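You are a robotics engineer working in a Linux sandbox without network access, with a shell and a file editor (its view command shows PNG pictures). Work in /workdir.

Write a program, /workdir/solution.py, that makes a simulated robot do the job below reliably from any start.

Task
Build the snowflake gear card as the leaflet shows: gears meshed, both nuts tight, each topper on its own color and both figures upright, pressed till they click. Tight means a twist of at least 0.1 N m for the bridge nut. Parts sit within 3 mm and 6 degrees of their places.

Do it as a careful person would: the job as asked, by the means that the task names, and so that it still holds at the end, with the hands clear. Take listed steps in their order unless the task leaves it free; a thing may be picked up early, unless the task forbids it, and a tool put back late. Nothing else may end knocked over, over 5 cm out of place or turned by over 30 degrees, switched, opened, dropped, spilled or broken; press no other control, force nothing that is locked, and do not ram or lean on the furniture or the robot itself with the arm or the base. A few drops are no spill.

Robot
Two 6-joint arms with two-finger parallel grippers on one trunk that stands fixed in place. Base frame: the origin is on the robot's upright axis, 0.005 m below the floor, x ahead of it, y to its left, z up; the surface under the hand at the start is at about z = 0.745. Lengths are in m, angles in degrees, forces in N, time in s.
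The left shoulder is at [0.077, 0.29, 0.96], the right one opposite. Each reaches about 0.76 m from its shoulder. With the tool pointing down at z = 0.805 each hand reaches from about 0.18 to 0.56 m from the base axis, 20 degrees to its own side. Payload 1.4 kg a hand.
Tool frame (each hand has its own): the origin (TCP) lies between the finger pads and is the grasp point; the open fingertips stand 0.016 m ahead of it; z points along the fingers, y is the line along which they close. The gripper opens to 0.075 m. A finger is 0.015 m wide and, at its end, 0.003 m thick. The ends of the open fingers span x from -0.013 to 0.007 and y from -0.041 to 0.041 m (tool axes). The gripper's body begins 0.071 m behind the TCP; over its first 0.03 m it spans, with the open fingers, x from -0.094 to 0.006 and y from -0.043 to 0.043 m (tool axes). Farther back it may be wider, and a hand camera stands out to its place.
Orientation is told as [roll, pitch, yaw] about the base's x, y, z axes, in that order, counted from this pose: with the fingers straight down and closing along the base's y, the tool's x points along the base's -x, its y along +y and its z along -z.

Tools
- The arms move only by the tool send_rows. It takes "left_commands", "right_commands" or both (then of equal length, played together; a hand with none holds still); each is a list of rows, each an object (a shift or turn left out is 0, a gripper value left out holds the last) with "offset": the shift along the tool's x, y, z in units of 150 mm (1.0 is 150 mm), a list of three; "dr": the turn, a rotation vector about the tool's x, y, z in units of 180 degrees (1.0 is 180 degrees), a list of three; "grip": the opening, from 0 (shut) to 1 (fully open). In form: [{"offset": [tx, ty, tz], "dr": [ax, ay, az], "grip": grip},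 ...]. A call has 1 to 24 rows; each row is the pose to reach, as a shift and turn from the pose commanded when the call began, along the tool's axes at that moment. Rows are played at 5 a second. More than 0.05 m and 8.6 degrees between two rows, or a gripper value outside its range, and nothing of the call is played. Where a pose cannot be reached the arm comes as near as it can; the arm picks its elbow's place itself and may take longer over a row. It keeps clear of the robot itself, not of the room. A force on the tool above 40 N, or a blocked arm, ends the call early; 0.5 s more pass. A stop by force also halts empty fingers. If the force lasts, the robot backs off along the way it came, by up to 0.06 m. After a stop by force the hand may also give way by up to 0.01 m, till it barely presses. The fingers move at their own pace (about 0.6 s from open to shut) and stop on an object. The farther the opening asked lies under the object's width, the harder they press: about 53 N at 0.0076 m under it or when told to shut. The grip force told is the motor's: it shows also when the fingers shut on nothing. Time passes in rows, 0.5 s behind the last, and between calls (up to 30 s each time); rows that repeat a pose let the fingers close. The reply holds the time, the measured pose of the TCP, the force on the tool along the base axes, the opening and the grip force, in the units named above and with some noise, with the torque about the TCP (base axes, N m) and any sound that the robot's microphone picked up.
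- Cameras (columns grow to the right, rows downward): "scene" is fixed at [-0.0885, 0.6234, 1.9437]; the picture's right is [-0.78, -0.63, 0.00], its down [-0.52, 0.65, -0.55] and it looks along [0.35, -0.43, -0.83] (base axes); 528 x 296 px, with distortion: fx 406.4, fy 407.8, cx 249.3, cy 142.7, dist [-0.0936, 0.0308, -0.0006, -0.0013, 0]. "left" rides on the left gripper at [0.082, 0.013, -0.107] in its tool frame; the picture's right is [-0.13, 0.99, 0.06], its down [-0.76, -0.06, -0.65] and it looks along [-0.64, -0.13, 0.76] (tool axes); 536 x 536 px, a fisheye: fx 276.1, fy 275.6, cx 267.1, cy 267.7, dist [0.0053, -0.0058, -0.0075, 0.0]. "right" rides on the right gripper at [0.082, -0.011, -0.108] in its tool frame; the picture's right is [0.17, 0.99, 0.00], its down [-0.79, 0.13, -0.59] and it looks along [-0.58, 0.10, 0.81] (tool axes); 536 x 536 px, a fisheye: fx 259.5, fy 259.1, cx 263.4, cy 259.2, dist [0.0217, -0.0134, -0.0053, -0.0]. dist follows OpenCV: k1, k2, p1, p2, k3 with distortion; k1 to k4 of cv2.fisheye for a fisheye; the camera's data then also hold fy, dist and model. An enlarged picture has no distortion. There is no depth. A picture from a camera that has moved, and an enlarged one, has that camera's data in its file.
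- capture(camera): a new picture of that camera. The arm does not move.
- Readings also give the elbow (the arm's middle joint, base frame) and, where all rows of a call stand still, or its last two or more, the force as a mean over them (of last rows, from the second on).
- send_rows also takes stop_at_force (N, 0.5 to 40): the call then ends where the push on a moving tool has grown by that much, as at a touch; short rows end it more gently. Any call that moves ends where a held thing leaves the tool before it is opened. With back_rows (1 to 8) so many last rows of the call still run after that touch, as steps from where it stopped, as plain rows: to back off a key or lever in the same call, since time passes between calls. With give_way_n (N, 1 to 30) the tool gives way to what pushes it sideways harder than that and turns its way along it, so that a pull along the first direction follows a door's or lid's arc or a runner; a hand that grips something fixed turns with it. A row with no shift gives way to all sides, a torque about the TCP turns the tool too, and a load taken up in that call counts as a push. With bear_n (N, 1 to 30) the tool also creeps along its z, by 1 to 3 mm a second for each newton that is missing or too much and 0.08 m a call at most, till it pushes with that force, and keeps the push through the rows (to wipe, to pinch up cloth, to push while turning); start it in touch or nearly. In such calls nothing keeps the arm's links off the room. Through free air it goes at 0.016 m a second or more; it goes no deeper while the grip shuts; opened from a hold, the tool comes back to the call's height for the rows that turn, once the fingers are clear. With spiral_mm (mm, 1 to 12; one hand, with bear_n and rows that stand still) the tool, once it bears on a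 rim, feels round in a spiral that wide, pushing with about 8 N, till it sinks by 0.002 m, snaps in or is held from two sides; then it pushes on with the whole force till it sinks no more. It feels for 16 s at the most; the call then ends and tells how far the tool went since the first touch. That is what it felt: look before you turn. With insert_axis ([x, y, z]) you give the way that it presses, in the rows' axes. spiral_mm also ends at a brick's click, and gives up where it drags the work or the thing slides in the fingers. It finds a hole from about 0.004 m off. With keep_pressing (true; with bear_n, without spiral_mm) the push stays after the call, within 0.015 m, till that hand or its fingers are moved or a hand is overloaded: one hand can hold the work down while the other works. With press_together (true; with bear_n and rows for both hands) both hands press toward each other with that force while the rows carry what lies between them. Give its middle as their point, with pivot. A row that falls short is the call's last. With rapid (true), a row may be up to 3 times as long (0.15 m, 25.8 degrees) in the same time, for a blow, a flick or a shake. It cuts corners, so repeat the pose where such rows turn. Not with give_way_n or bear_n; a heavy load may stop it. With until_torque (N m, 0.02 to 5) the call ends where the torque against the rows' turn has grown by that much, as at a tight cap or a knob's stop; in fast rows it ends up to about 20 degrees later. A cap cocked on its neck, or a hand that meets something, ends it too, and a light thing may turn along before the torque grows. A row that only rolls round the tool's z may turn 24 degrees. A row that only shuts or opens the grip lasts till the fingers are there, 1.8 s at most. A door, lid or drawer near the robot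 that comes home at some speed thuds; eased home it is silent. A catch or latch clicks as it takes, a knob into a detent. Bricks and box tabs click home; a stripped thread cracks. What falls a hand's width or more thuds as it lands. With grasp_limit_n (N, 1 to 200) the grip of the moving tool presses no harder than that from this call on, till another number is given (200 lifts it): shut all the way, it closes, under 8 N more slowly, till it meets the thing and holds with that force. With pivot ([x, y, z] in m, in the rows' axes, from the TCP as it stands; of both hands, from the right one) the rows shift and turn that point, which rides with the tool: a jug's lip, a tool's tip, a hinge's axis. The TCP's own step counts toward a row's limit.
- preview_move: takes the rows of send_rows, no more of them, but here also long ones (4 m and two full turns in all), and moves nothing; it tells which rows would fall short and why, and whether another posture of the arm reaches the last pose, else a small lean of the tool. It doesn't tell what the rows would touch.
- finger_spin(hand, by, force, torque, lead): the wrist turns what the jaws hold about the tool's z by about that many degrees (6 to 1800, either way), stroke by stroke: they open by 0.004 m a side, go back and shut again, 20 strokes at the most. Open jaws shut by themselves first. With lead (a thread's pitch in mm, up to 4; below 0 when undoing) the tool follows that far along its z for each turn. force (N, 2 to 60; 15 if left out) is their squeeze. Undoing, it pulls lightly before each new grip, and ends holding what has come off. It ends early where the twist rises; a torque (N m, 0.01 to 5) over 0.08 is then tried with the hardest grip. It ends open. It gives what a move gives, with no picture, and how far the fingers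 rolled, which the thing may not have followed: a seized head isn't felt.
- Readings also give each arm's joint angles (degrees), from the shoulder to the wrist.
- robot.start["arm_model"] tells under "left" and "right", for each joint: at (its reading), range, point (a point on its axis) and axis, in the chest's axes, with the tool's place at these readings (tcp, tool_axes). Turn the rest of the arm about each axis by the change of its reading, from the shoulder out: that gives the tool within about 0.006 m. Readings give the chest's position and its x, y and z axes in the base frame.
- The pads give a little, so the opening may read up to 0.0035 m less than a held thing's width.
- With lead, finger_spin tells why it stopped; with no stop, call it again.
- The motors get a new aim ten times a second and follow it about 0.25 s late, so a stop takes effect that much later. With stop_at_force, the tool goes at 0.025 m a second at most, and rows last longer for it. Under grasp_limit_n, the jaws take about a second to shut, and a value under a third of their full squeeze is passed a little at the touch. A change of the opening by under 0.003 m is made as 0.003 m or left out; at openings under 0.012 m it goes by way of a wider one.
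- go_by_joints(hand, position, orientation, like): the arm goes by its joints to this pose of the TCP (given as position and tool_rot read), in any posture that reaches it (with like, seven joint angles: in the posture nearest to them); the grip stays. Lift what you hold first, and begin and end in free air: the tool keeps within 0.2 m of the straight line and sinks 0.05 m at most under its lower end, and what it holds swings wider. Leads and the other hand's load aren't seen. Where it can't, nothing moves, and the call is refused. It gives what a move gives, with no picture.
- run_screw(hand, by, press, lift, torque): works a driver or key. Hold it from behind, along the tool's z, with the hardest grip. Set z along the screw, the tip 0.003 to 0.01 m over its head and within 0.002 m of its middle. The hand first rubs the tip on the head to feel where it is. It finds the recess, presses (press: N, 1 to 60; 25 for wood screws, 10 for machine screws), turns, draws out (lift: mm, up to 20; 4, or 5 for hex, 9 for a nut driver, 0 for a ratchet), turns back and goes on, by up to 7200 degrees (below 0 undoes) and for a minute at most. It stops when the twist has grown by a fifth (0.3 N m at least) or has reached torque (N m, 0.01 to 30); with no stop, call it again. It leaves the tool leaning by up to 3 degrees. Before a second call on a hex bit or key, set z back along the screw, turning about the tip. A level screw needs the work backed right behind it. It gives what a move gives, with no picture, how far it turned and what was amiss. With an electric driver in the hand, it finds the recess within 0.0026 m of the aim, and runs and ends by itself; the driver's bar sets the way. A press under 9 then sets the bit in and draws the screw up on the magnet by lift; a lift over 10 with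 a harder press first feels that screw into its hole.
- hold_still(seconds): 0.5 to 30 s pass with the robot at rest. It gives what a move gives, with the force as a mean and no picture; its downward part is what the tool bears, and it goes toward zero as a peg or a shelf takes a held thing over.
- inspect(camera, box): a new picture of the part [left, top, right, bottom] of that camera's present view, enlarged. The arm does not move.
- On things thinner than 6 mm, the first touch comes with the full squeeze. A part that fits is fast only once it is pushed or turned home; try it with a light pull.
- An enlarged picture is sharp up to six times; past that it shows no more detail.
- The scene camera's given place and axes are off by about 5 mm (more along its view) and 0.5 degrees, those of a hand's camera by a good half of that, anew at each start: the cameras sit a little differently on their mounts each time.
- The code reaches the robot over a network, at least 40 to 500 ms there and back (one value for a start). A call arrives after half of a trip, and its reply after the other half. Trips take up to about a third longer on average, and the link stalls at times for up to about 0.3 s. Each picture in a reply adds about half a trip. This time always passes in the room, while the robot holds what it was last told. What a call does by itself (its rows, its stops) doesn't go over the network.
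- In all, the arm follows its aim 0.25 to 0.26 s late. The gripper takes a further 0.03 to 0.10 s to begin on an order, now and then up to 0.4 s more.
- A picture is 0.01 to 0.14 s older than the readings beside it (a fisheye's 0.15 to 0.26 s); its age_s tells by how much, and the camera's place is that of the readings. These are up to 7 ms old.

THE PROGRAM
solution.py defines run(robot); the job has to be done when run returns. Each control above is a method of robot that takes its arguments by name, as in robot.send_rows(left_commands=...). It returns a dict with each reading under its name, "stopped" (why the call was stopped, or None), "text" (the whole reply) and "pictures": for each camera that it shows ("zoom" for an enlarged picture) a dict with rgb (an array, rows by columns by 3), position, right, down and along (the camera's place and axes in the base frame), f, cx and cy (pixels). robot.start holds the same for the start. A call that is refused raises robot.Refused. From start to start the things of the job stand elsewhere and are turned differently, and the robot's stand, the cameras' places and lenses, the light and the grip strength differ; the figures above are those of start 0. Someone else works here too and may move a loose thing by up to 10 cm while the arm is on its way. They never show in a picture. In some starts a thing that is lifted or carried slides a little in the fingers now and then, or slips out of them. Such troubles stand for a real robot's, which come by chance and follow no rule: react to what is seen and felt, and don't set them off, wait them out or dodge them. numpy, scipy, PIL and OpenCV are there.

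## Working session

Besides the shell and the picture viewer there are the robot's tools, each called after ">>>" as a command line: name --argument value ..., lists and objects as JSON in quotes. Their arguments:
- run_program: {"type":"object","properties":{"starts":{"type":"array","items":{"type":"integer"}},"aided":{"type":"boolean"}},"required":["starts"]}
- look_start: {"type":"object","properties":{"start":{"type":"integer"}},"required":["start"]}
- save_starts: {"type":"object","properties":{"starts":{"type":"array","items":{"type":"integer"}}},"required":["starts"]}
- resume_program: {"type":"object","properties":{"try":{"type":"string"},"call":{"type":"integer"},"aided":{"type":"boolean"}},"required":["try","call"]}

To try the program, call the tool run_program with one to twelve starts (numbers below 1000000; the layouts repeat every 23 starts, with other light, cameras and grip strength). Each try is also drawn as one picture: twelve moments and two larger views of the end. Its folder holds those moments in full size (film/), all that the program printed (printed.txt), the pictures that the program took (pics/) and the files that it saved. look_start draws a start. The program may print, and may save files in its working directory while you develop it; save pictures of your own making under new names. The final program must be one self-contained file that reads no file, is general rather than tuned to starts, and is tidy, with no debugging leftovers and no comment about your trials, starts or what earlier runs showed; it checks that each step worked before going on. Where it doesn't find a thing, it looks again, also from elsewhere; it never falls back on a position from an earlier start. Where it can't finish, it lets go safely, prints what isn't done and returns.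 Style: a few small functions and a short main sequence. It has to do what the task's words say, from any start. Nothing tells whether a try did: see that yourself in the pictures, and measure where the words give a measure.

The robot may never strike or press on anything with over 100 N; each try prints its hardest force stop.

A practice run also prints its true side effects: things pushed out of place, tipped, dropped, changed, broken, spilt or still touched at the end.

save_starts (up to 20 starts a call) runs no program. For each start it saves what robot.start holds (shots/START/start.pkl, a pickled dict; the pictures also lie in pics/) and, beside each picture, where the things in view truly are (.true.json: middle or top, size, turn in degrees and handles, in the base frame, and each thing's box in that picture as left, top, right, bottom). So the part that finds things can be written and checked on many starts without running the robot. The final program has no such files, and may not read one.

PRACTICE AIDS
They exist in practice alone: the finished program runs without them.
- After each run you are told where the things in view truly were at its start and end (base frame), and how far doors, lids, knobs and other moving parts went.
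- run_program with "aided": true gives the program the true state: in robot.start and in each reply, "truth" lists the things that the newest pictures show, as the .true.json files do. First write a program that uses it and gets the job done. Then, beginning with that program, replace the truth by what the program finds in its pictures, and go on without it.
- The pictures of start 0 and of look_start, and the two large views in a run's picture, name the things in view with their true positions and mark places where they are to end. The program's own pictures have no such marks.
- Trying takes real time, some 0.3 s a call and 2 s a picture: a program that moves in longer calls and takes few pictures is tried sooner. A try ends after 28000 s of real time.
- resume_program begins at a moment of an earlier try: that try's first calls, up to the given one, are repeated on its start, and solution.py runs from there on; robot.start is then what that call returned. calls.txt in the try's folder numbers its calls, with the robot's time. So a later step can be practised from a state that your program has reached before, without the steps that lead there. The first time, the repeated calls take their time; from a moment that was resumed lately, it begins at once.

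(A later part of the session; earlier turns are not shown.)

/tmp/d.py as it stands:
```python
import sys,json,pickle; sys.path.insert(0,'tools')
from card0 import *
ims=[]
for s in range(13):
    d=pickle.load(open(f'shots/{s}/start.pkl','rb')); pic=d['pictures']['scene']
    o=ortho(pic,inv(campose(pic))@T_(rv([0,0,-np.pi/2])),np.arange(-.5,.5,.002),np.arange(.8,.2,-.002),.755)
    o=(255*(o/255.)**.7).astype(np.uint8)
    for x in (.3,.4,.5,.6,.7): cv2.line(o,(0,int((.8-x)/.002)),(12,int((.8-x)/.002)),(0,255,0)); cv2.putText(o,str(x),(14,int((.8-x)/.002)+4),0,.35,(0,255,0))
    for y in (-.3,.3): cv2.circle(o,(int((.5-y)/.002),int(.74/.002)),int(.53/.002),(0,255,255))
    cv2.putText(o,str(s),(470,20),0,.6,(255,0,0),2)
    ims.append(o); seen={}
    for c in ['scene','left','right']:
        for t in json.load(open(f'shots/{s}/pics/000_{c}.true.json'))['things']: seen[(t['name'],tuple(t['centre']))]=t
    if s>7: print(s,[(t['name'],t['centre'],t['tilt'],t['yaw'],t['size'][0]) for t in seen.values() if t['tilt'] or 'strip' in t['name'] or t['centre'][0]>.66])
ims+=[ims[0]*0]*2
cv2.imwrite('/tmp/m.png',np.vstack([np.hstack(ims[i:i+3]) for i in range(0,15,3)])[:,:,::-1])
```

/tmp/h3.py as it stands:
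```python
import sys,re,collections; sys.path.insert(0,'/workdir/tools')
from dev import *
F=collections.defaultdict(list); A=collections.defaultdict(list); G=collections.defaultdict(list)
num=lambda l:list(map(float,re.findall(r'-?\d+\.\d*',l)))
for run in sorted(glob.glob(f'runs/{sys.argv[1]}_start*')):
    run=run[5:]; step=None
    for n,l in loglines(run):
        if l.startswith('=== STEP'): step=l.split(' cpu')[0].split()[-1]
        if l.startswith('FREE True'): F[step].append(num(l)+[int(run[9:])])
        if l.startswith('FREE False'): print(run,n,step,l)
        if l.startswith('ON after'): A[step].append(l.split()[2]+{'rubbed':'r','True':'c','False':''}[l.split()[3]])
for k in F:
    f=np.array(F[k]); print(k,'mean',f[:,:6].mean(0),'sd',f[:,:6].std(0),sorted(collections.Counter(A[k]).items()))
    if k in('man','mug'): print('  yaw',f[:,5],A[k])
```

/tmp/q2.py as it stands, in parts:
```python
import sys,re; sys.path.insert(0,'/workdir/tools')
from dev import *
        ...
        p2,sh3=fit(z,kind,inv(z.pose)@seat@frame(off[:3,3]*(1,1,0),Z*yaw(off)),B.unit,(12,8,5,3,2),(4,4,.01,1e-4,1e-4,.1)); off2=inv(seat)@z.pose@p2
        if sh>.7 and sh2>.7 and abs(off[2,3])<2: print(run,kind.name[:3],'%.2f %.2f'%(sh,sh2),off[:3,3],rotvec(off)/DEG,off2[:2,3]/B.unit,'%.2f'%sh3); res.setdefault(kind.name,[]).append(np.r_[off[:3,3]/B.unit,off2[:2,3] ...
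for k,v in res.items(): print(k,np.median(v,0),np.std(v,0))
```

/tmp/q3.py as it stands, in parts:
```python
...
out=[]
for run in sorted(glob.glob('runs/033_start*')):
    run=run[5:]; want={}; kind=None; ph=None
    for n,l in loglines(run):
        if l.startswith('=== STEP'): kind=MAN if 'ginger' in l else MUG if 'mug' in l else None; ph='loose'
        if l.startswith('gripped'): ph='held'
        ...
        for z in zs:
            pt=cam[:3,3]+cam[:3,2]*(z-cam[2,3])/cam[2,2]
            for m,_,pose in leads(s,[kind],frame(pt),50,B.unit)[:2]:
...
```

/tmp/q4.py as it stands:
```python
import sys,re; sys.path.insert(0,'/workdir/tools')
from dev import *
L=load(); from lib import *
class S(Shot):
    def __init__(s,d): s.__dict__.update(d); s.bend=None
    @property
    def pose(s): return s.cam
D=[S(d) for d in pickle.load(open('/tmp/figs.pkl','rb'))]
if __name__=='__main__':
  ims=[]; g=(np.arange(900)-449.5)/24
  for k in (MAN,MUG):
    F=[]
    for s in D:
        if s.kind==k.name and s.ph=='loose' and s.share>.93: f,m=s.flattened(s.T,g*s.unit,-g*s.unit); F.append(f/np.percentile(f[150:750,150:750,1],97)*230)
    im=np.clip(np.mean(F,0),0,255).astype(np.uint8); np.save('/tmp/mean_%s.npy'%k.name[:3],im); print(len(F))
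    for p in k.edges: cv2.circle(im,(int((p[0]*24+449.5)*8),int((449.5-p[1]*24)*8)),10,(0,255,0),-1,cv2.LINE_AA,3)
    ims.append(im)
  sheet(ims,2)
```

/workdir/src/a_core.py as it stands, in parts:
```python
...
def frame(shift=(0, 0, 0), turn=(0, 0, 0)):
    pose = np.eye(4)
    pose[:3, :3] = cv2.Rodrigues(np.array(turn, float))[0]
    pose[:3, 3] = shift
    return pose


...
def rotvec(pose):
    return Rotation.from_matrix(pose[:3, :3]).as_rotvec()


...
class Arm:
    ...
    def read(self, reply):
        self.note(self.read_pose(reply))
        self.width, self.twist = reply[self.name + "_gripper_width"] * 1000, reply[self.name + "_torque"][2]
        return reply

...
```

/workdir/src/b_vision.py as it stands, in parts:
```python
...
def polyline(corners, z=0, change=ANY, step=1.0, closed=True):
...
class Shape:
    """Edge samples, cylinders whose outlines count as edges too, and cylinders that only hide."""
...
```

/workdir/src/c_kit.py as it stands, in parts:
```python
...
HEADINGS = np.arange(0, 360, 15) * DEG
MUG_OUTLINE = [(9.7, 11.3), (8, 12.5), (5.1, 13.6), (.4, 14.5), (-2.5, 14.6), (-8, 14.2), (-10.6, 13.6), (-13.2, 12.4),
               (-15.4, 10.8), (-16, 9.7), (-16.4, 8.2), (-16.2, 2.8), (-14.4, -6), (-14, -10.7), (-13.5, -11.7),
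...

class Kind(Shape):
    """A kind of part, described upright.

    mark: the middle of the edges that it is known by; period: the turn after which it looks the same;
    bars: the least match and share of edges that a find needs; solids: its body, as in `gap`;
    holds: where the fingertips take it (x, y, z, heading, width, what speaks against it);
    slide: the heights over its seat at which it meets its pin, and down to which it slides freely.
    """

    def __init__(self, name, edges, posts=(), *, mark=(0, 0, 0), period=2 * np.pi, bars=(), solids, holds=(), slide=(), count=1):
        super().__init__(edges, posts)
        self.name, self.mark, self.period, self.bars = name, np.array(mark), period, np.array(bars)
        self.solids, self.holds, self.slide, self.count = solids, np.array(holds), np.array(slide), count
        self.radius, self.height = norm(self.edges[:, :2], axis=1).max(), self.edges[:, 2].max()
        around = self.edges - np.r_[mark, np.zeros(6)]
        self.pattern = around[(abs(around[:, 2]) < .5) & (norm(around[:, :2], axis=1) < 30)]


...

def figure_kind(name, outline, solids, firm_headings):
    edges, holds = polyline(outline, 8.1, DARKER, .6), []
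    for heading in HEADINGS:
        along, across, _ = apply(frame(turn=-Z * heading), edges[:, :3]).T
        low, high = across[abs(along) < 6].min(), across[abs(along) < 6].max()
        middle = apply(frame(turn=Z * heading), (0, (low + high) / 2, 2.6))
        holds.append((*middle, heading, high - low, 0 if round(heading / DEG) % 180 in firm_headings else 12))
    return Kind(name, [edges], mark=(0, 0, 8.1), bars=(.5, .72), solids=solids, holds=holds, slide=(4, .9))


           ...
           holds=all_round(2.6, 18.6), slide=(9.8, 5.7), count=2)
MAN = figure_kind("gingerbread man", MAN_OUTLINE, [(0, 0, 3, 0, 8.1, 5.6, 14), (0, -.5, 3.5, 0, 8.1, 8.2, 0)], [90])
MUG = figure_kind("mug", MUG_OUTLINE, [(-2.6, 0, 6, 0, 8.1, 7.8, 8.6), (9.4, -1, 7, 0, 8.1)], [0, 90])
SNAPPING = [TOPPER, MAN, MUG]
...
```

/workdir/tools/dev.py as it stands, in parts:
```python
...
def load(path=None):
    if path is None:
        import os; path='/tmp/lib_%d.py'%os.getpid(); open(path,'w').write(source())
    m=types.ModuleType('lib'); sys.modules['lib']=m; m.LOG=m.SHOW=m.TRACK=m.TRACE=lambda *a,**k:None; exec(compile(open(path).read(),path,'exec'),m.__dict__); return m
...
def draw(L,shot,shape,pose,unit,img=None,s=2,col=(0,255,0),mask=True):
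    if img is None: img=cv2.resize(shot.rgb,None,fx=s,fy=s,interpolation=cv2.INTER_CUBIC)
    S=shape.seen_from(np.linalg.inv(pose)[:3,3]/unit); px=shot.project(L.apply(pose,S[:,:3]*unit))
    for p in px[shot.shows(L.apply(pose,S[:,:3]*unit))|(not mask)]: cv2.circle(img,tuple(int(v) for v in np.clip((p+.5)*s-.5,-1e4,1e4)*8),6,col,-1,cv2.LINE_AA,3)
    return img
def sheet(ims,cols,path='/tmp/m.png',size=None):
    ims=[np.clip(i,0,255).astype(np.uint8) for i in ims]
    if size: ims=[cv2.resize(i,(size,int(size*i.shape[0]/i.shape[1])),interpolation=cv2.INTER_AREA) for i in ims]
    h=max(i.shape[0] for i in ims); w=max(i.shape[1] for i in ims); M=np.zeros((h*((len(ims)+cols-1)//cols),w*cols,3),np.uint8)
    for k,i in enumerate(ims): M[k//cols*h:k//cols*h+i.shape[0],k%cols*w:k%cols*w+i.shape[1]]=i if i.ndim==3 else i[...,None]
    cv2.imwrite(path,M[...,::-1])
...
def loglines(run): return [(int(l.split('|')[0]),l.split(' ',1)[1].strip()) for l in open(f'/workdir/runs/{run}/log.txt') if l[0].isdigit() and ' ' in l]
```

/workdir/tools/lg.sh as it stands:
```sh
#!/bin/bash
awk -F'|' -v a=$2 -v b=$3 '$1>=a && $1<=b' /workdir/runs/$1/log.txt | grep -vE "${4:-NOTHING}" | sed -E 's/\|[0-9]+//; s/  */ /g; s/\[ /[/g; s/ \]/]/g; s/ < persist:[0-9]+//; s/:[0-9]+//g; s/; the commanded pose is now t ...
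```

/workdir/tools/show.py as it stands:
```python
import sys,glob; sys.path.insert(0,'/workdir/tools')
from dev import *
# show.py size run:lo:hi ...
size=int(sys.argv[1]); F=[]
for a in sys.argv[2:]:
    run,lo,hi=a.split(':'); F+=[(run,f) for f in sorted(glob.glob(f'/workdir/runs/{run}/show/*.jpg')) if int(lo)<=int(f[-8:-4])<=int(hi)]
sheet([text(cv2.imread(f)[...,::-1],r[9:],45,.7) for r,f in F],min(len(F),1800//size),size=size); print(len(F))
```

View /tmp/m.png

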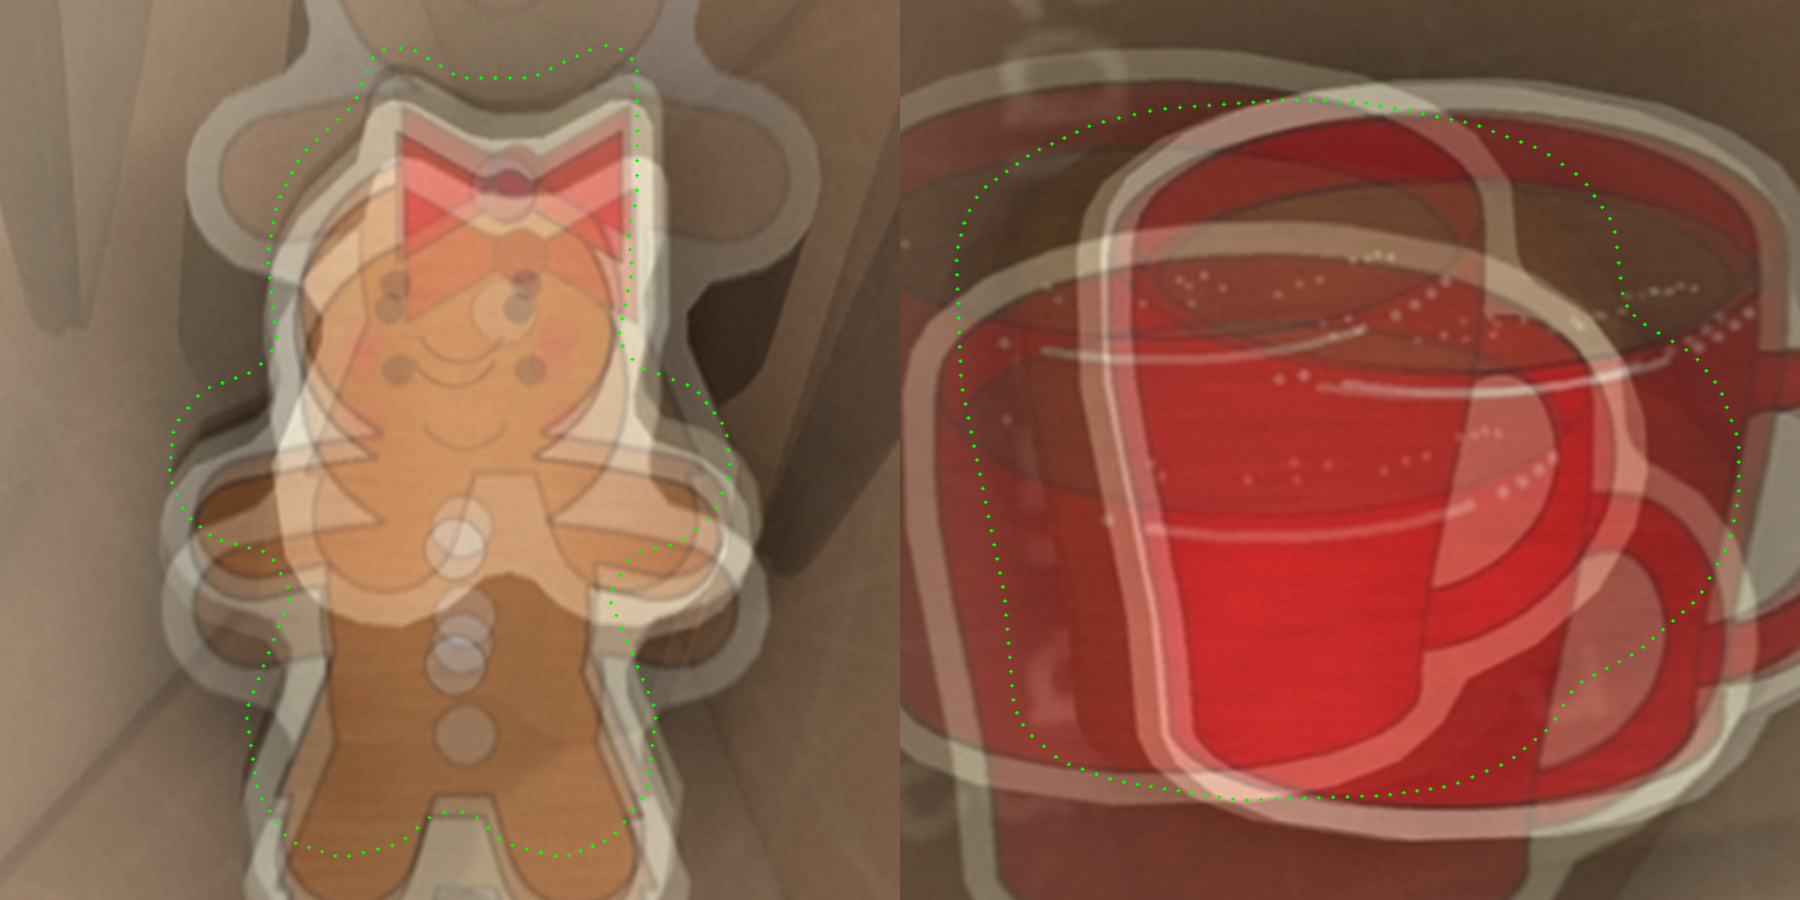

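```bash
cd /workdir && sed -i 's/pt=cam\[:3,3\]+cam\[:3,2\]\*(z-cam\[2,3\])\/cam\[2,2\]/ray=cam[:3,:3]@np.r_[(np.array(s.rgb.shape[1::-1])\/2-s.centre)\/s.focal,1]; pt=cam[:3,3]+ray*(z-cam[2,3])\/ray[2]/' /tmp/q3.py && sed -i "s/kind=MAN if 'ginger' in l else MUG if 'mug' in l else None; ph='loose'/kind=MAN if 'ginger' in l else MUG if 'mug' in l else None; ph='loose'/; s/033_start\*/03[23]_start*/" /tmp/q3.py && python /tmp/q3.py && sed -i 's/s.flattened(s.T,/s.flattened(s.T@frame(Z*8.1*s.unit),/' /tmp/q4.py && python /tmp/q4.py && python -c "
import pickle,collections
D=pickle.load(open('/tmp/figs.pkl','rb')); print(collections.Counter((d['kind'],d['ph'],round(d['share'],1)) for d in D))"
```

```text
182
34
22
Counter({('mug', 'held', np.float64(1.0)): 28, ('gingerbread man', 'held', np.float64(0.9)): 23, ('gingerbread man', 'loose', np.float64(1.0)): 22, ('mug', 'loose', np.float64(1.0)): 22, ('gingerbread man', 'held', np.float64(0.8)): 15, ('gingerbread man', 'loose', np.float64(0.9)): 15, ('mug', 'held', np.float64(0.9)): 11, ('mug', 'free', np.float64(0.9)): 7, ('mug', 'held', np.float64(0.6)): 6, ('gingerbread man', 'free', np.float64(0.8)): 6, ('gingerbread man', 'free', np.float64(0.9)): 5, ('gingerbread man', 'held', np.float64(0.7)): 4, ('mug', 'free', np.float64(0.8)): 3, ('gingerbread man', 'loose', np.float64(0.5)): 2, ('gingerbread man', 'held', np.float64(0.4)): 2, ('mug', 'held', np.float64(0.8)): 2, ('gingerbread man', 'loose', np.float64(0.8)): 1, ('mug', 'held', np.float64(0.3)): 1, ('mug', 'held', np.float64(0.4)): 1, ('gingerbread man', 'held', np.float64(1.0)): 1, ('mug', 'held', np.float64(0.7)): 1, ('mug', 'free', np.float64(0.6)): 1, ('mug', 'held', np.float64(0.5)): 1, ('mug', 'held', np.float64(0.2)): 1, ('gingerbread man', 'held', np.float64(0.5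)): 1})
```

View /tmp/m.png

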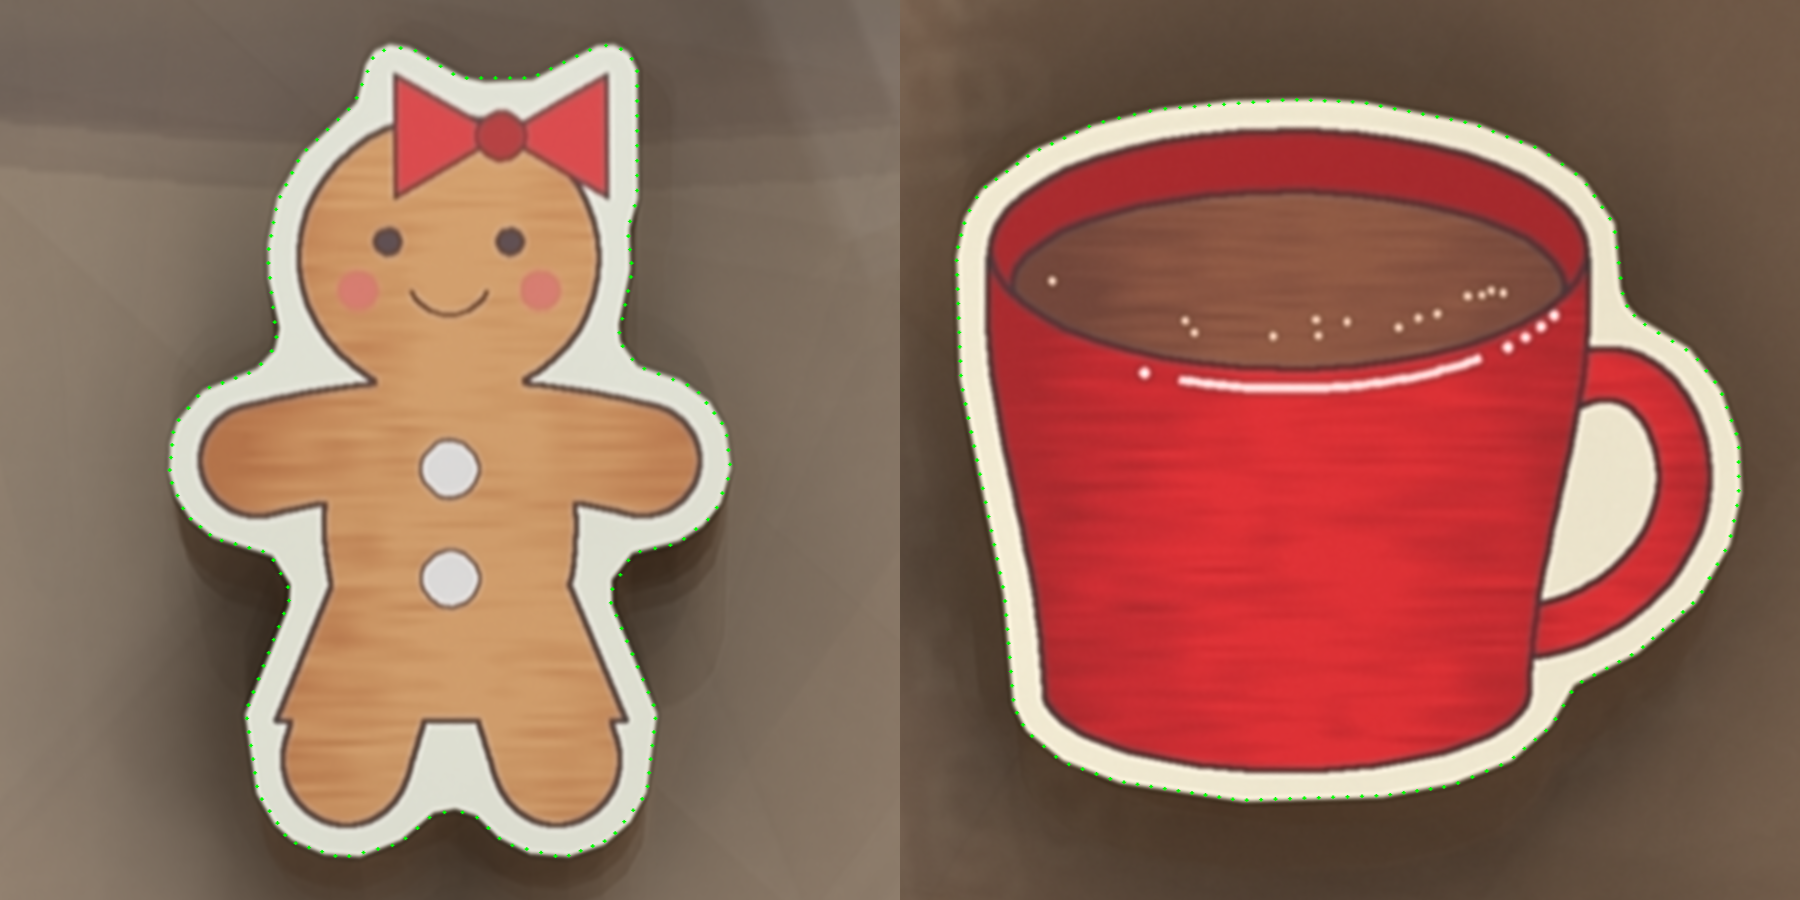

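```bash
cd /workdir && cp -r src /tmp/src_bak4 && cat > /tmp/q5.py <<'E'
import numpy as np,cv2
for k,thr in(('gin',150),('mug',135)):
    im=np.load(f'/tmp/mean_{k}.npy'); m=(im[...,2]<thr).astype(np.uint8); n,lab=cv2.connectedComponents(m); m=(lab==lab[650,450]).astype(np.uint8)
    m=cv2.resize(m,None,fx=2,fy=2,interpolation=cv2.INTER_NEAREST)
    c=max(cv2.findContours(m,cv2.RETR_EXTERNAL,cv2.CHAIN_APPROX_NONE)[0],key=len); P=cv2.approxPolyDP(c,11 if k=='gin' else 7,True)[:,0].astype(float); C=c[:,0].astype(float)[::4]
    from scipy import optimize
    def dist(x):
        a=x.reshape(-1,2); b=np.roll(a,-1,0); d=b-a; t=np.clip(((C[:,None]-a)*d).sum(2)/(d*d).sum(1),0,1); return np.r_[np.linalg.norm(C[:,None]-a-t[...,None]*d,axis=2).min(1),.3*(x-P.ravel())]
    r=optimize.least_squares(dist,P.ravel()); Q=r.x.reshape(-1,2); Q=np.c_[Q[:,0]-899.5,899.5-Q[:,1]]/48
    area=np.sum(Q[:,0]*np.roll(Q[:,1],-1)-Q[:,1]*np.roll(Q[:,0],-1)); Q=Q if area>0 else Q[::-1]
    print(k,len(Q),r.fun[:len(C)].max()/48,[tuple(map(float,p)) for p in Q.round(1)]); np.save(f'/tmp/print_{k}.npy',Q)
E
python /tmp/q5.py; cat > /tmp/q6.py <<'E'
import sys; sys.path.insert(0,'/tmp'); from q4 import *
rng=np.random.default_rng(0)
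for k in (MAN,MUG):
    P=polyline(np.load(f'/tmp/print_{k.name[:3]}.npy').round(1),8.1,LIGHTER,.6); both=Shape([k.edges,P])
    for name,sh in (('outer',k),('print',Shape([P])),('both',both)):
        out={}
        for s in D:
            if s.kind!=k.name or s.share<.55: continue
            ref,r=max((fit(s,both,s.T,s.unit,re+(8,5,3,2),(9,9,9,.2,.2,.2)) for re in ((),(16,12),(32,24,16,12),(48,32,32,24,24,16,12))),key=lambda f:f[1])
            if r<.6: continue
            for t in range(2):
                g=ref@frame(rng.normal(0,1.2,3),rng.normal(0,.03,3))
                p,share=max((fit(s,sh,g,s.unit,re+(8,5,3,2),(4,4,3,.06,.06,.1)) for re in ((),(16,12),(32,24,16,12))),key=lambda f:f[1]); d=inv(ref)@p
                out.setdefault(s.ph,[]).append([share,norm(d[:2,3]),d[2,3],norm(rotvec(d))/DEG])
        for ph,v in out.items(): v=np.array(v); print(k.name[:3],name,ph,len(v),'share',np.percentile(v[:,0],[0,10,50]),'xy',np.percentile(v[:,1],[50,90,100]),'z',np.percentile(v[:,2],[10,50,90]),'rot',np.percentile(v[:,3],[50,90,100]))
E
python /tmp/q6.py
```

```text
gin 50 0.11113379376231469 [(-2.4, 15.8), (-2.4, 13.7), (-3.7, 13.0), (-5.2, 11.7), (-6.1, 10.1), (-6.4, 8.4), (-6.3, 6.6), (-5.4, 4.7), (-3.5, 2.9), (-9.2, 1.9), (-10.4, 0.7), (-10.6, -0.9), (-9.9, -2.2), (-8.5, -3.0), (-5.4, -2.4), (-5.1, -5.7), (-7.4, -11.4), (-6.9, -11.4), (-7.1, -13.4), (-6.3, -15.1), (-4.7, -15.8), (-3.1, -15.6), (-1.9, -14.4), (-1.0, -11.4), (1.0, -11.4), (2.2, -14.7), (3.6, -15.7), (5.3, -15.7), (6.7, -14.6), (7.3, -13.2), (6.9, -11.4), (7.5, -11.4), (5.2, -5.8), (5.4, -2.3), (7.9, -2.9), (9.3, -2.7), (10.4, -1.5), (10.6, 0.0), (10.0, 1.2), (8.9, 1.9), (3.5, 2.9), (5.4, 4.7), (6.2, 6.7), (6.3, 8.8), (5.6, 11.0), (6.6, 10.4), (6.6, 15.8), (3.0, 13.7), (2.3, 14.2), (1.1, 13.8)]
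mug 36 0.11204165683755683 [(-13.6, 10.8), (-14.5, 10.0), (-15.2, 8.6), (-15.2, 3.6), (-13.2, -6.2), (-12.8, -10.6), (-12.1, -11.4), (-11.2, -12.0), (-9.0, -12.8), (-4.6, -13.5), (0.2, -13.4), (4.1, -12.7), (6.5, -11.7), (7.5, -10.6), (7.7, -8.8), (9.7, -8.3), (11.6, -7.3), (13.5, -5.6), (14.7, -3.6), (15.1, -2.1), (15.1, -0.4), (14.7, 1.5), (13.7, 2.9), (12.7, 3.8), (11.7, 4.3), (10.0, 4.3), (10.1, 7.8), (9.8, 9.2), (8.9, 10.4), (7.3, 11.5), (4.9, 12.4), (1.9, 13.1), (-1.3, 13.4), (-4.7, 13.4), (-8.0, 13.0), (-11.7, 11.9)]
gin outer loose 76 share [0.78 0.93 0.95] xy [0.14 0.23 0.67] z [-0.31 -0.19 -0.03] rot [0.06 0.15 0.2 ]
gin outer held 86 share [0.43 0.71 0.88] xy [0.34 0.75 2.87] z [-0.52 -0.28 -0.15] rot [0.11 0.3  7.71]
gin outer free 22 share [0.78 0.78 0.83] xy [0.3  0.41 0.44] z [-0.26 -0.18 -0.1 ] rot [0.06 0.09 0.21]
gin print loose 76 share [0.99 0.99 1.  ] xy [0.13 0.27 0.33] z [-0.    0.15  0.36] rot [0.08 0.18 0.23]
gin print held 86 share [0.25 0.98 0.99] xy [0.29 0.46 3.79] z [0.12 0.22 0.29] rot [0.09 0.13 9.07]
gin print free 22 share [0.93 0.94 0.99] xy [0.28 0.39 0.44] z [0.07 0.15 0.21] rot [0.06 0.11 0.16]
gin both loose 76 share [0.9  0.96 0.98] xy [0.01 0.02 0.04] z [-0.02  0.    0.03] rot [0.02 0.05 0.1 ]
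gin both held 86 share [0.86 0.88 0.94] xy [0.01 0.02 0.05] z [-0.01 -0.    0.02] rot [0.01 0.02 0.11]
gin both free 22 share [0.9  0.9  0.92] xy [0.01 0.02 0.04] z [-0.01  0.    0.01] rot [0.01 0.02 0.11]
mug outer loose 44 share [1. 1. 1.] xy [0.08 0.13 0.18] z [-0.25 -0.12 -0.04] rot [0.04 0.08 0.12]
mug outer held 96 share [0.52 0.61 0.97] xy [0.15 0.45 3.48] z [-0.33 -0.12  0.05] rot [0.1  1.96 9.87]
mug outer free 22 share [0.46 0.8  0.88] xy [0.19 0.37 1.43] z [-0.32 -0.14 -0.08] rot [0.05 0.24 5.7 ]
mug print loose 44 share [1. 1. 1.] xy [0.05 0.09 0.13] z [-0.03  0.07  0.17] rot [0.04 0.09 0.13]
mug print held 96 share [0.66 1.   1.  ] xy [0.11 0.23 8.95] z [0.03 0.09 0.19] rot [0.05 0.1  8.83]
mug print free 22 share [1. 1. 1.] xy [0.12 0.16 0.18] z [0.08 0.1  0.13] rot [0.03 0.05 0.1 ]
mug both loose 44 share [1. 1. 1.] xy [0.   0.01 0.02] z [-0.01 -0.    0.01] rot [0.01 0.02 0.03]
mug both held 96 share [0.74 0.85 0.99] xy [0.01 0.05 0.41] z [-0.02  0.    0.02] rot [0.01 0.03 0.26]
mug both free 22 share [0.66 0.91 0.94] xy [0.01 0.02 0.02] z [-0.    0.    0.01] rot [0.01 0.01 0.02]
```

```bash
cd /workdir && cat > /tmp/e1.py <<'E'
import sys,textwrap; sys.path.insert(0,'/workdir/tools'); from ed import *
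import numpy as np
def fmt(name,P):
    t=name+' = ['+',~'.join('(%s,_%s)'%tuple(('%g'%(round(v,1)+0)).replace('0.','.') if abs(round(v,1))<1 else '%g'%round(v,1) for v in p) for p in P)+']'
    return textwrap.fill(t.replace('~',' '),120,subsequent_indent=' '*(len(name)+4),break_on_hyphens=False).replace(',_',', ')+'\n'
a=list(map(float,sys.argv[1:]))
man=np.load('/tmp/print_gin.npy')*a[0]+a[1:3]; mug=np.load('/tmp/print_mug.npy')*a[3]+a[4:6]
s=open('/workdir/'+C).read()
cut(C,'MUG_OUTLINE = ' if 'MUG_OUTLINE = ' in s else 'MUG_PRINT = ','\n\nclass Kind',fmt('MUG_PRINT',mug)+fmt('MAN_PRINT',man))
if 'MUG_OUTLINE' in s:
    sub(C,'MAN_OUTLINE,','MAN_PRINT,'); sub(C,'MUG_OUTLINE,','MUG_PRINT,')
    cut(C,'def figure_kind','    for heading in HEADINGS:\n        along','''def figure_kind(name, picture, solids, firm_headings):
    """A figure is its printed picture with a white border."""
    printed, holds = polyline(picture, 8.1, LIGHTER, .8), []
    edges = np.c_[printed[:, :3] + 1.12 * np.cross(printed[:, 3:6], Z), printed[:, 3:6], -printed[:, 6:]]
    edges = edges[KDTree(printed[:, :3]).query(edges[:, :3])[0] > 1.1]
''')
    sub(C,'Kind(name, [edges], mark','Kind(name, [printed, edges], mark')
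E
python /tmp/e1.py 1 0 0 1 0 0 && python /tmp/q2.py | sort -k2,2 -s
```

```text
mug [-0.22  0.14  0.43 -0.31  0.56] [0.09 0.07 0.1  0.11 0.14]
032_start5 gin 0.83 0.85 [ 0.18 -1.33  1.59] [-0.35 -0.26  0.24] [0.03 0.32] 0.59
033_start10 gin 0.91 0.88 [-0.35 -1.72  1.36] [ 0.07 -0.1   0.06] [-0.39  1.01] 0.51
033_start23 gin 0.93 0.86 [-0.   -2.53  1.33] [-0.04 -0.03  0.01] [-0.    1.99] 0.54
033_start24 gin 0.94 0.83 [-0.16 -1.59  1.72] [-0.16 -0.17 -0.02] [-0.25  0.68] 0.41
033_start25 gin 0.95 0.85 [-0.39 -1.58  1.58] [-0.07 -0.17 -0.03] [-0.42  0.88] 0.46
033_start28 gin 0.91 0.85 [-0.41 -1.4   1.49] [-0.05 -0.23 -0.15] [-0.27  0.79] 0.43
033_start29 gin 0.87 0.86 [-0.31 -1.86  0.97] [ 0.   -0.04  0.14] [-0.4   1.31] 0.59
033_start4 gin 0.94 0.82 [-0.58 -1.35  1.57] [-0.13 -0.28 -0.08] [-0.22  0.79] 0.42
gingerbread man [-0.25 -1.31  1.18 -0.26  0.84] [0.18 0.25 0.21 0.16 0.47]
033_start10 mug 0.92 0.91 [-0.26  0.25  0.41] [ 0.26  0.13 -0.15] [-0.25  0.4 ] 0.73
033_start23 mug 0.89 0.94 [-0.34  0.03  0.79] [-0.02  0.05 -0.22] [-0.31  0.7 ] 0.69
033_start24 mug 0.92 0.94 [-0.36  0.21  0.4 ] [ 0.12  0.06 -0.32] [-0.41  0.52] 0.86
033_start25 mug 0.95 0.94 [-0.26  0.24  0.51] [0.13 0.1  0.09] [-0.31  0.47] 0.85
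033_start28 mug 0.89 0.95 [-0.27  0.17  0.54] [-0.05  0.1  -0.11] [-0.36  0.84] 0.86
033_start29 mug 0.90 0.90 [-0.26  0.2   0.51] [ 0.11  0.1  -0.2 ] [-0.25  0.5 ] 0.71
033_start31 mug 0.90 0.93 [-0.4   0.1   0.78] [0.06 0.04 0.04] [-0.35  0.56] 0.63
033_start32 mug 0.91 0.91 [-0.36  0.16  0.59] [0.06 0.03 0.1 ] [-0.47  0.72] 0.79
033_start4 mug 0.91 0.95 [-0.01  0.34  0.45] [0.07 0.14 1.04] [-0.07  0.74] 0.89
```

```bash
cd /workdir && cat > /tmp/q7.py <<'E'
import sys; sys.path.insert(0,'/tmp'); from q4 import *
def shrink(P,d):
    a=P-np.roll(P,1,0); a/=norm(a,axis=1,keepdims=True); b=np.roll(a,-1,0); n=(a+b)[:,::-1]*(1,-1)/np.maximum(.6,1+(a*b).sum(1))[:,None]; return P+d*n
if __name__=='__main__':
  for k in (MAN,MUG):
    P=np.load(f'/tmp/print_{k.name[:3]}.npy'); SS=[s for s in D if s.kind==k.name and s.share>.8][::4]
    for d in (0,-.05,-.1,-.15):
        print(k.name[:3],d,[round(float(np.mean([fit(s,K,s.T,s.unit,(8,5,3,2),(4,4,3,.06,.06,.1))[1] for s in SS])),3) for b in (1,1.1,1.2,1.3)
          for pr in [polyline(shrink(P,d).round(1),8.1,LIGHTER,.8)] for e in [np.c_[pr[:, :3] + b * np.cross(pr[:, 3:6], Z), pr[:, 3:6], -pr[:, 6:]]] for K in [Shape([pr,e[KDTree(pr[:,:3]).query(e[:,:3])[0]>b-.02]])]])
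  ims=[]
  for k in (MAN,MUG):
    s=[s for s in D if s.kind==k.name and s.ph=='free'][1]; ims.append(draw(L,s,k,fit(s,k,s.T,s.unit,(8,5,3,2))[0],s.unit,s=1))
  sheet(ims,2)
E
python /tmp/q7.py
```

```text
gin 0 [0.83, 0.868, 0.887, 0.885]
gin -0.05 [0.813, 0.846, 0.878, 0.879]
gin -0.1 [0.735, 0.795, 0.826, 0.842]
gin -0.15 [0.688, 0.723, 0.753, 0.767]
mug 0 [0.96, 0.963, 0.965, 0.968]
mug -0.05 [0.959, 0.964, 0.964, 0.954]
mug -0.1 [0.957, 0.965, 0.966, 0.962]
mug -0.15 [0.957, 0.96, 0.96, 0.952]
```

View /tmp/m.png

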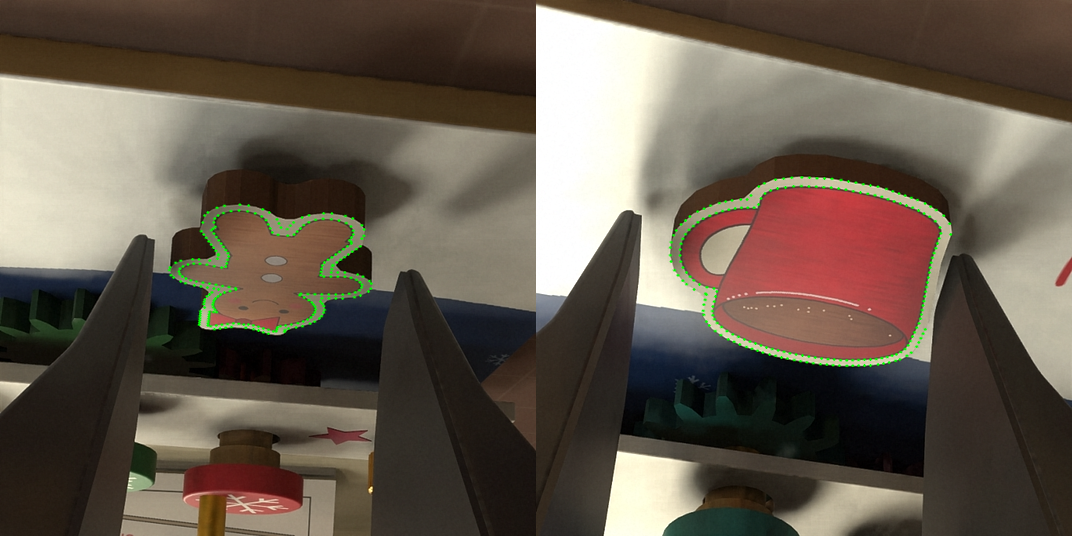

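```bash
cd /workdir && sed -i 's/+ 1.12 \* np.cross/+ 1.2 * np.cross/; s/\[0\] > 1.1\]/[0] > 1.18]/' src/c_kit.py && sed -i 's/abs(off\[2,3\])<2/abs(off[2,3])<3/' /tmp/q2.py && python /tmp/e1.py 1.013 -.25 .1 1.004 -.25 .55 && python /tmp/q2.py | sort -k2,2 -s | cut -c1-75; python /tmp/h3.py 033 | cut -c1-220
```

```text
mug [-0.05  0.13  0.03 -0.02  0.1 ] [0.11 0.11 0.12 0.11 0.14]
032_start5 gin 0.83 0.84 [ 0.34  0.32 -0.05] [-0.21 -0.19  0.25] [0.25 0.25
033_start10 gin 0.91 0.89 [-0.23  0.23  0.41] [ 0.15 -0.06  0.07] [-0.25  0
033_start23 gin 0.93 0.87 [ 0.21 -0.32  0.74] [ 0.01 -0.01  0.03] [0.1  1.8
033_start24 gin 0.94 0.83 [-0.05  0.23  0.35] [-0.05 -0.11 -0.  ] [-0.1   0
033_start25 gin 0.95 0.84 [-0.26  0.44  0.3 ] [ 0.02 -0.12 -0.02] [-0.26  0
033_start28 gin 0.91 0.83 [-0.11  0.47  0.25] [ 0.04 -0.17 -0.12] [-0.11  0
033_start29 gin 0.87 0.86 [-0.23  0.33  0.38] [ 0.06 -0.03  0.15] [-0.26  1
033_start30 gin 0.96 0.84 [0.15 0.28 0.62] [-0.01 -0.12  0.  ] [0.12 0.69] 
033_start31 gin 0.98 0.86 [ 0.69 -0.27  0.41] [0.34 0.12 0.01] [ 0.57 -0.34
033_start32 gin 0.95 0.85 [0.08 0.31 0.44] [-0.07 -0.22  0.02] [0.06 0.6 ] 
033_start4 gin 0.94 0.82 [-0.06  0.44  0.33] [-0.05 -0.22 -0.03] [-0.03  0.
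gingerbread man [-0.04  0.24  0.29 -0.03  0.69] [0.21 0.2  0.14 0.24 0.51]
033_start10 mug 0.92 0.90 [-0.07  0.06 -0.13] [ 0.23  0.19 -0.07] [-0.01 -0
033_start23 mug 0.89 0.93 [ 0.03 -0.09  0.32] [-0.02  0.08 -0.17] [0.02 0.2
033_start24 mug 0.92 0.93 [-0.18  0.19 -0.1 ] [ 0.14  0.1  -0.26] [-0.11  0
033_start25 mug 0.95 0.93 [-0.09  0.16 -0.21] [0.15 0.12 0.1 ] [-0.02 -0.02
033_start28 mug 0.89 0.95 [-0.04  0.27  0.09] [-0.03  0.12 -0.08] [-0.04  0
033_start29 mug 0.90 0.90 [-0.01  0.02  0.03] [ 0.08  0.13 -0.14] [0.   0.0
033_start31 mug 0.90 0.91 [-0.07 -0.06  0.22] [0.04 0.09 0.11] [-0.04  0.1 
033_start32 mug 0.91 0.91 [-0.2   0.22  0.07] [0.05 0.07 0.19] [-0.18  0.25
033_start4 mug 0.91 0.94 [0.3  0.31 0.04] [0.08 0.16 1.09] [0.24 0.26] 0.93
033_start30 1011 mug FREE False [-0.87  2.7   2.07] [ 0.46  0.4  -0.02]
gear mean [ 0.08  0.13  0.22  0.01 -0.1  -0.03] sd [0.25 0.25 0.18 0.07 0.09 0.14] [('0', 62), ('1', 7), ('2', 3)]
spacer mean [ 0.07  0.08  0.42 -0.07 -0.13 -0.01] sd [0.42 0.35 0.37 0.17 0.14 0.26] [('0', 7), ('0r', 2), ('1', 6), ('2', 5), ('3', 3), ('5', 1)]
strip mean [ 0.54  0.03 -0.04  0.2   0.09  0.02] sd [0.36 0.35 0.57 0.61 0.28 0.09] [('0', 4), ('0r', 3), ('1', 3), ('1r', 1)]
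nut mean [-0.06  0.3   6.65  0.01  0.04 -0.14] sd [0.3  0.24 0.81 0.16 0.28 0.36] [('0', 11), ('0r', 8), ('1', 2), ('3', 1)]
topper mean [0. 0. 0. 0. 0. 0.] sd [0. 0. 0. 0. 0. 0.] [('0', 58), ('0r', 3), ('1', 3), ('1r', 1)]
man mean [0. 0. 0. 0. 0. 0.] sd [0. 0. 0. 0. 0. 0.] [('0', 6), ('0r', 1), ('1', 2), ('3', 1)]
  yaw [-0. -0. -0. -0. -0. -0. -0.  0.  0. -0.] ['3', '0r', '1', '1', '0', '0', '0', '0', '0', '0']
mug mean [0. 0. 0. 0. 0. 0.] sd [0. 0. 0. 0. 0. 0.] [('0', 4), ('0r', 1), ('1', 2), ('1r', 1), ('2', 1), ('3r', 1)]
  yaw [ 0. -0. -0.  0. -0. -0. -0.  0.  0.] ['0', '0', '2', '1', '1', '0', '3r', '0', '0r', '1r']
```

```bash
cd /workdir && python /tmp/e1.py 1.016 -.28 .55 1.004 -.28 .65 && cat > /tmp/q8.py <<'E'
import sys,re; sys.path.insert(0,'/workdir/tools')
from dev import *
R={}
for run in sorted(glob.glob('runs/033_start*')):
    run=run[5:]; kind=None; cur=None
    for n,l in loglines(run):
        if l.startswith('PICK'): kind='fig' if 'ginger' in l or 'mug' in l else 'top' if 'topper' in l else None; cur=None
        if not kind: continue
        if l.startswith('at '): cur=[float(re.findall(r'-?\d+\.\d*',l)[2]),0,snap]; R.setdefault(kind,[]).append(cur)
        snap='heard: snap' in l
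        if l.startswith('press'): cur[1]=int(l.split()[1]); cur[2]='True' in l
for k,v in R.items():
    for f in (0,8,15,22,29,36):
        for ok in (True,False):
            h=sorted(round(x[0],1) for x in v if x[1]==f and x[2]==ok)
            if h: print(k,f,ok,h)
E
python /tmp/q8.py; tools/lg.sh 033_start25 288 346 "card"; tools/lg.sh 033_start11 262 283 card
```

```text
top 0 True [0.6]
top 8 True [-0.4, 0.6, 0.7, 0.7, 0.8, 0.8, 0.8, 0.9, 0.9, 0.9, 0.9, 0.9, 1.2, 1.3, 1.3, 1.3, 1.3, 1.3, 1.3, 1.3, 1.3, 1.3, 1.3, 1.3, 1.3, 1.4, 1.4, 1.4, 1.4, 1.4, 1.5, 1.5, 1.6, 1.6, 1.8, 1.8, 1.9, 2.0, 2.0, 2.0, 2.5, 2.6, 2.8, 3.2, 3.3, 3.4, 3.6, 3.6, 3.7, 3.7, 3.8, 3.8, 3.8, 3.8, 3.9, 4.0, 4.0, 4.0, 4.0, 4.4, 4.4, 4.4, 4.7, 5.5]
top 8 False [3.3, 4.1, 4.4, 4.4, 4.5, 4.6, 4.6, 6.2]
top 15 False [3.9, 4.0, 4.4, 6.3]
fig 0 True [1.6]
fig 8 True [-0.1, 0.5, 0.8, 1.2, 1.9, 2.2, 2.5, 2.7, 3.0, 3.1, 3.4, 3.6, 4.2, 4.3, 4.9, 5.0, 5.1, 5.5, 5.5]
fig 8 False [3.5, 3.7, 4.2, 4.4, 4.5, 4.8, 4.8, 4.8, 5.0, 5.1, 5.1, 5.1, 5.2, 5.5, 5.6, 5.8, 5.8, 6.6, 8.2, 9.0]
fig 15 False [2.1, 4.4, 5.0, 5.5, 5.6, 5.7, 6.2, 6.5, 6.5]
fig 22 False [4.8, 5.6, 6.6, 8.4]
fig 29 False [5.1, 5.7, 6.2]
290 track 0.99 3 [-0.03 0. 0.02] [0.02 0.01 -0.] tilt 0.4
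290 seen [1.33 -0.28 32.98] [0.44 0.02 -0.03]
291 at [-0.53 0.59 14.] 0.0
292 at [-0.71 1.35 11.64] -0.05
295 track 0.87 5 [0.03 0.01 -0.02] [0. 0.04 0.] tilt 0.2
295 seen [-0.27 -0.72 13.79] [-0.18 -0.43 -0.3]
296 at [-0.64 0.18 0.34] -0.08
296 ON after 1 False
298 track 0.80 5 [0.2 -0.03 -0.99] [0.23 -0.07 -0.02] tilt 0.1
299 FREE True [-0.27 0.29 0.32] [0.15 -0.32 0.07]
300 === STEP 8 bridge strip cpu 67
302 track 0.94 3 [0.15 -0.67 0.75] [-0.01 -0.13 0.16] tilt 2.9
302 WAY strip 19.2 inf
302 PICK strip None 19.2 right lean -20 roll 0 [398.34 -200.79 765.62]
305 track 0.95 3 [0.15 -1.28 -0.2] [0.51 -0.55 -0.19] tilt 2.4
307 lower 16 [-2.93 0.21 0.6] bias [0. 0. 0.]
308 lower 16 [0.08 -0.1 0.62] bias [1.76 -0.13 -0.36]
309 gripped 38.1 of 38.9 [0.05 0.01 0.58]
311 track 0.89 5 [0.7 0.79 0.02] [2.65 -0.06 0.04] tilt 3.8
311 seen [172.98 -174.6 20.06] [3.49 2.26 -2.52]
311 carry inf
311 TROUBLE 0 carry < fetch < fit_part the part's place is out of reach
312 carry 7.0
315 track 0.88 5 [0.1 -0.5 0.23] [-4.02 0. 0.03] tilt 3.9
315 seen [0.32 0.21 25.03] [-3.92 -0.1 -0.25]
316 lower 25 [0.48 2.53 5.96] bias [-0. -0. -2.]
318 track 0.96 3 [-0.26 -0.77 -4.82] [-0.04 0.52 -0.15] tilt 0.4
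330 track 0.96 3 [0.93 0.53 -0.57] [-0.39 -0.33 -0.01] tilt 0.5
330 WAY strip 21.1 inf
330 PICK strip None 21.1 right lean -15 roll 0 [394.02 -294.78 758.59]
332 track 1.00 3 [-1.51 0.02 1.17] [0.5 0.39 0.09] tilt 0.4
334 lower 16 [-0.98 0.41 2.68] bias [0. 0. 0.]
335 lower 16 [-1.02 -0.04 2.36] bias [0.59 -0.25 -1.61]
336 lower 16 [1.22 0.4 1.88] bias [1.2 -0.22 -3.03]
337 lower 16 [1.75 -0. 2.02] bias [0.47 -0.46 -4.15]
338 gripped 37.7 of 38.9 [1.23 -0.02 2.09]
340 track 0.94 3 [0.22 -0.28 -0.5] [0.24 -0.07 -0.18] tilt 0.4
340 seen [265.65 -186.35 13.82] [-0.2 0.4 104.83]
340 carry 6.6
344 track 0.80 3 [0.12 -0.03 -0.01] [0.77 -0.09 -0.01] tilt 1.2
344 seen [7.06 -0.75 33.7] [0.31 -0.46 -0.43]
344 TROUBLE 1 play < follow < glide < slide_on < fit_part out of reach
345 carry 0.8
264 track 1.00 3 [-0.82 2.58 4.14] [8.22 -1.66 -0.] tilt 4.0
264 WAY spacer 8.5 inf
264 PICK spacer None 8.5 right lean -25 roll 0 [187.19 -219.2 757.68]
266 track 0.98 3 [1.67 1.74 -0.98] [2.38 -3.56 0.] tilt 8.2
268 lower 18 [0.16 -0.22 -0.26] bias [0. 0. 0.]
269 gripped 13.3 of 15.4 [0.07 -0.25 -0.67]
271 track 0.61 3 [3.87 1.35 -2.15] [1.24 -6.4 0.] tilt 14.6
271 seen [161.23 -215.86 22.67] [16.06 -4.21 95.65]
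271 carry 1.1
274 track 0.54 5 [1.88 0.51 -0.78] [8.29 -7.59 66.05] tilt 10.5
274 seen [-0.31 1.14 46.02] [10.74 -1.64 0.4]
277 track 0.59 5 [-2.54 2.37 6.12] [-0.35 21.58 66.9] tilt 20.5
277 seen [-1.74 -2.72 38.93] [-11.42 16.74 0.03]
278 at [-0.5 -0.32 -0.94] 0.02
278 ON after 0 False
280 track 0.77 5 [0.26 -0.01 0.22] [0.44 -0.71 66.31] tilt 0.1
281 FREE True [0.21 -0.01 0.13] [-0. 0.21 0.27]
282 === STEP 8 bridge strip cpu 70
```

```bash
cd /workdir && python tools/show.py 360 033_start11:262:281 033_start31:276:290 033_start31:466:480
```

```text
14
```

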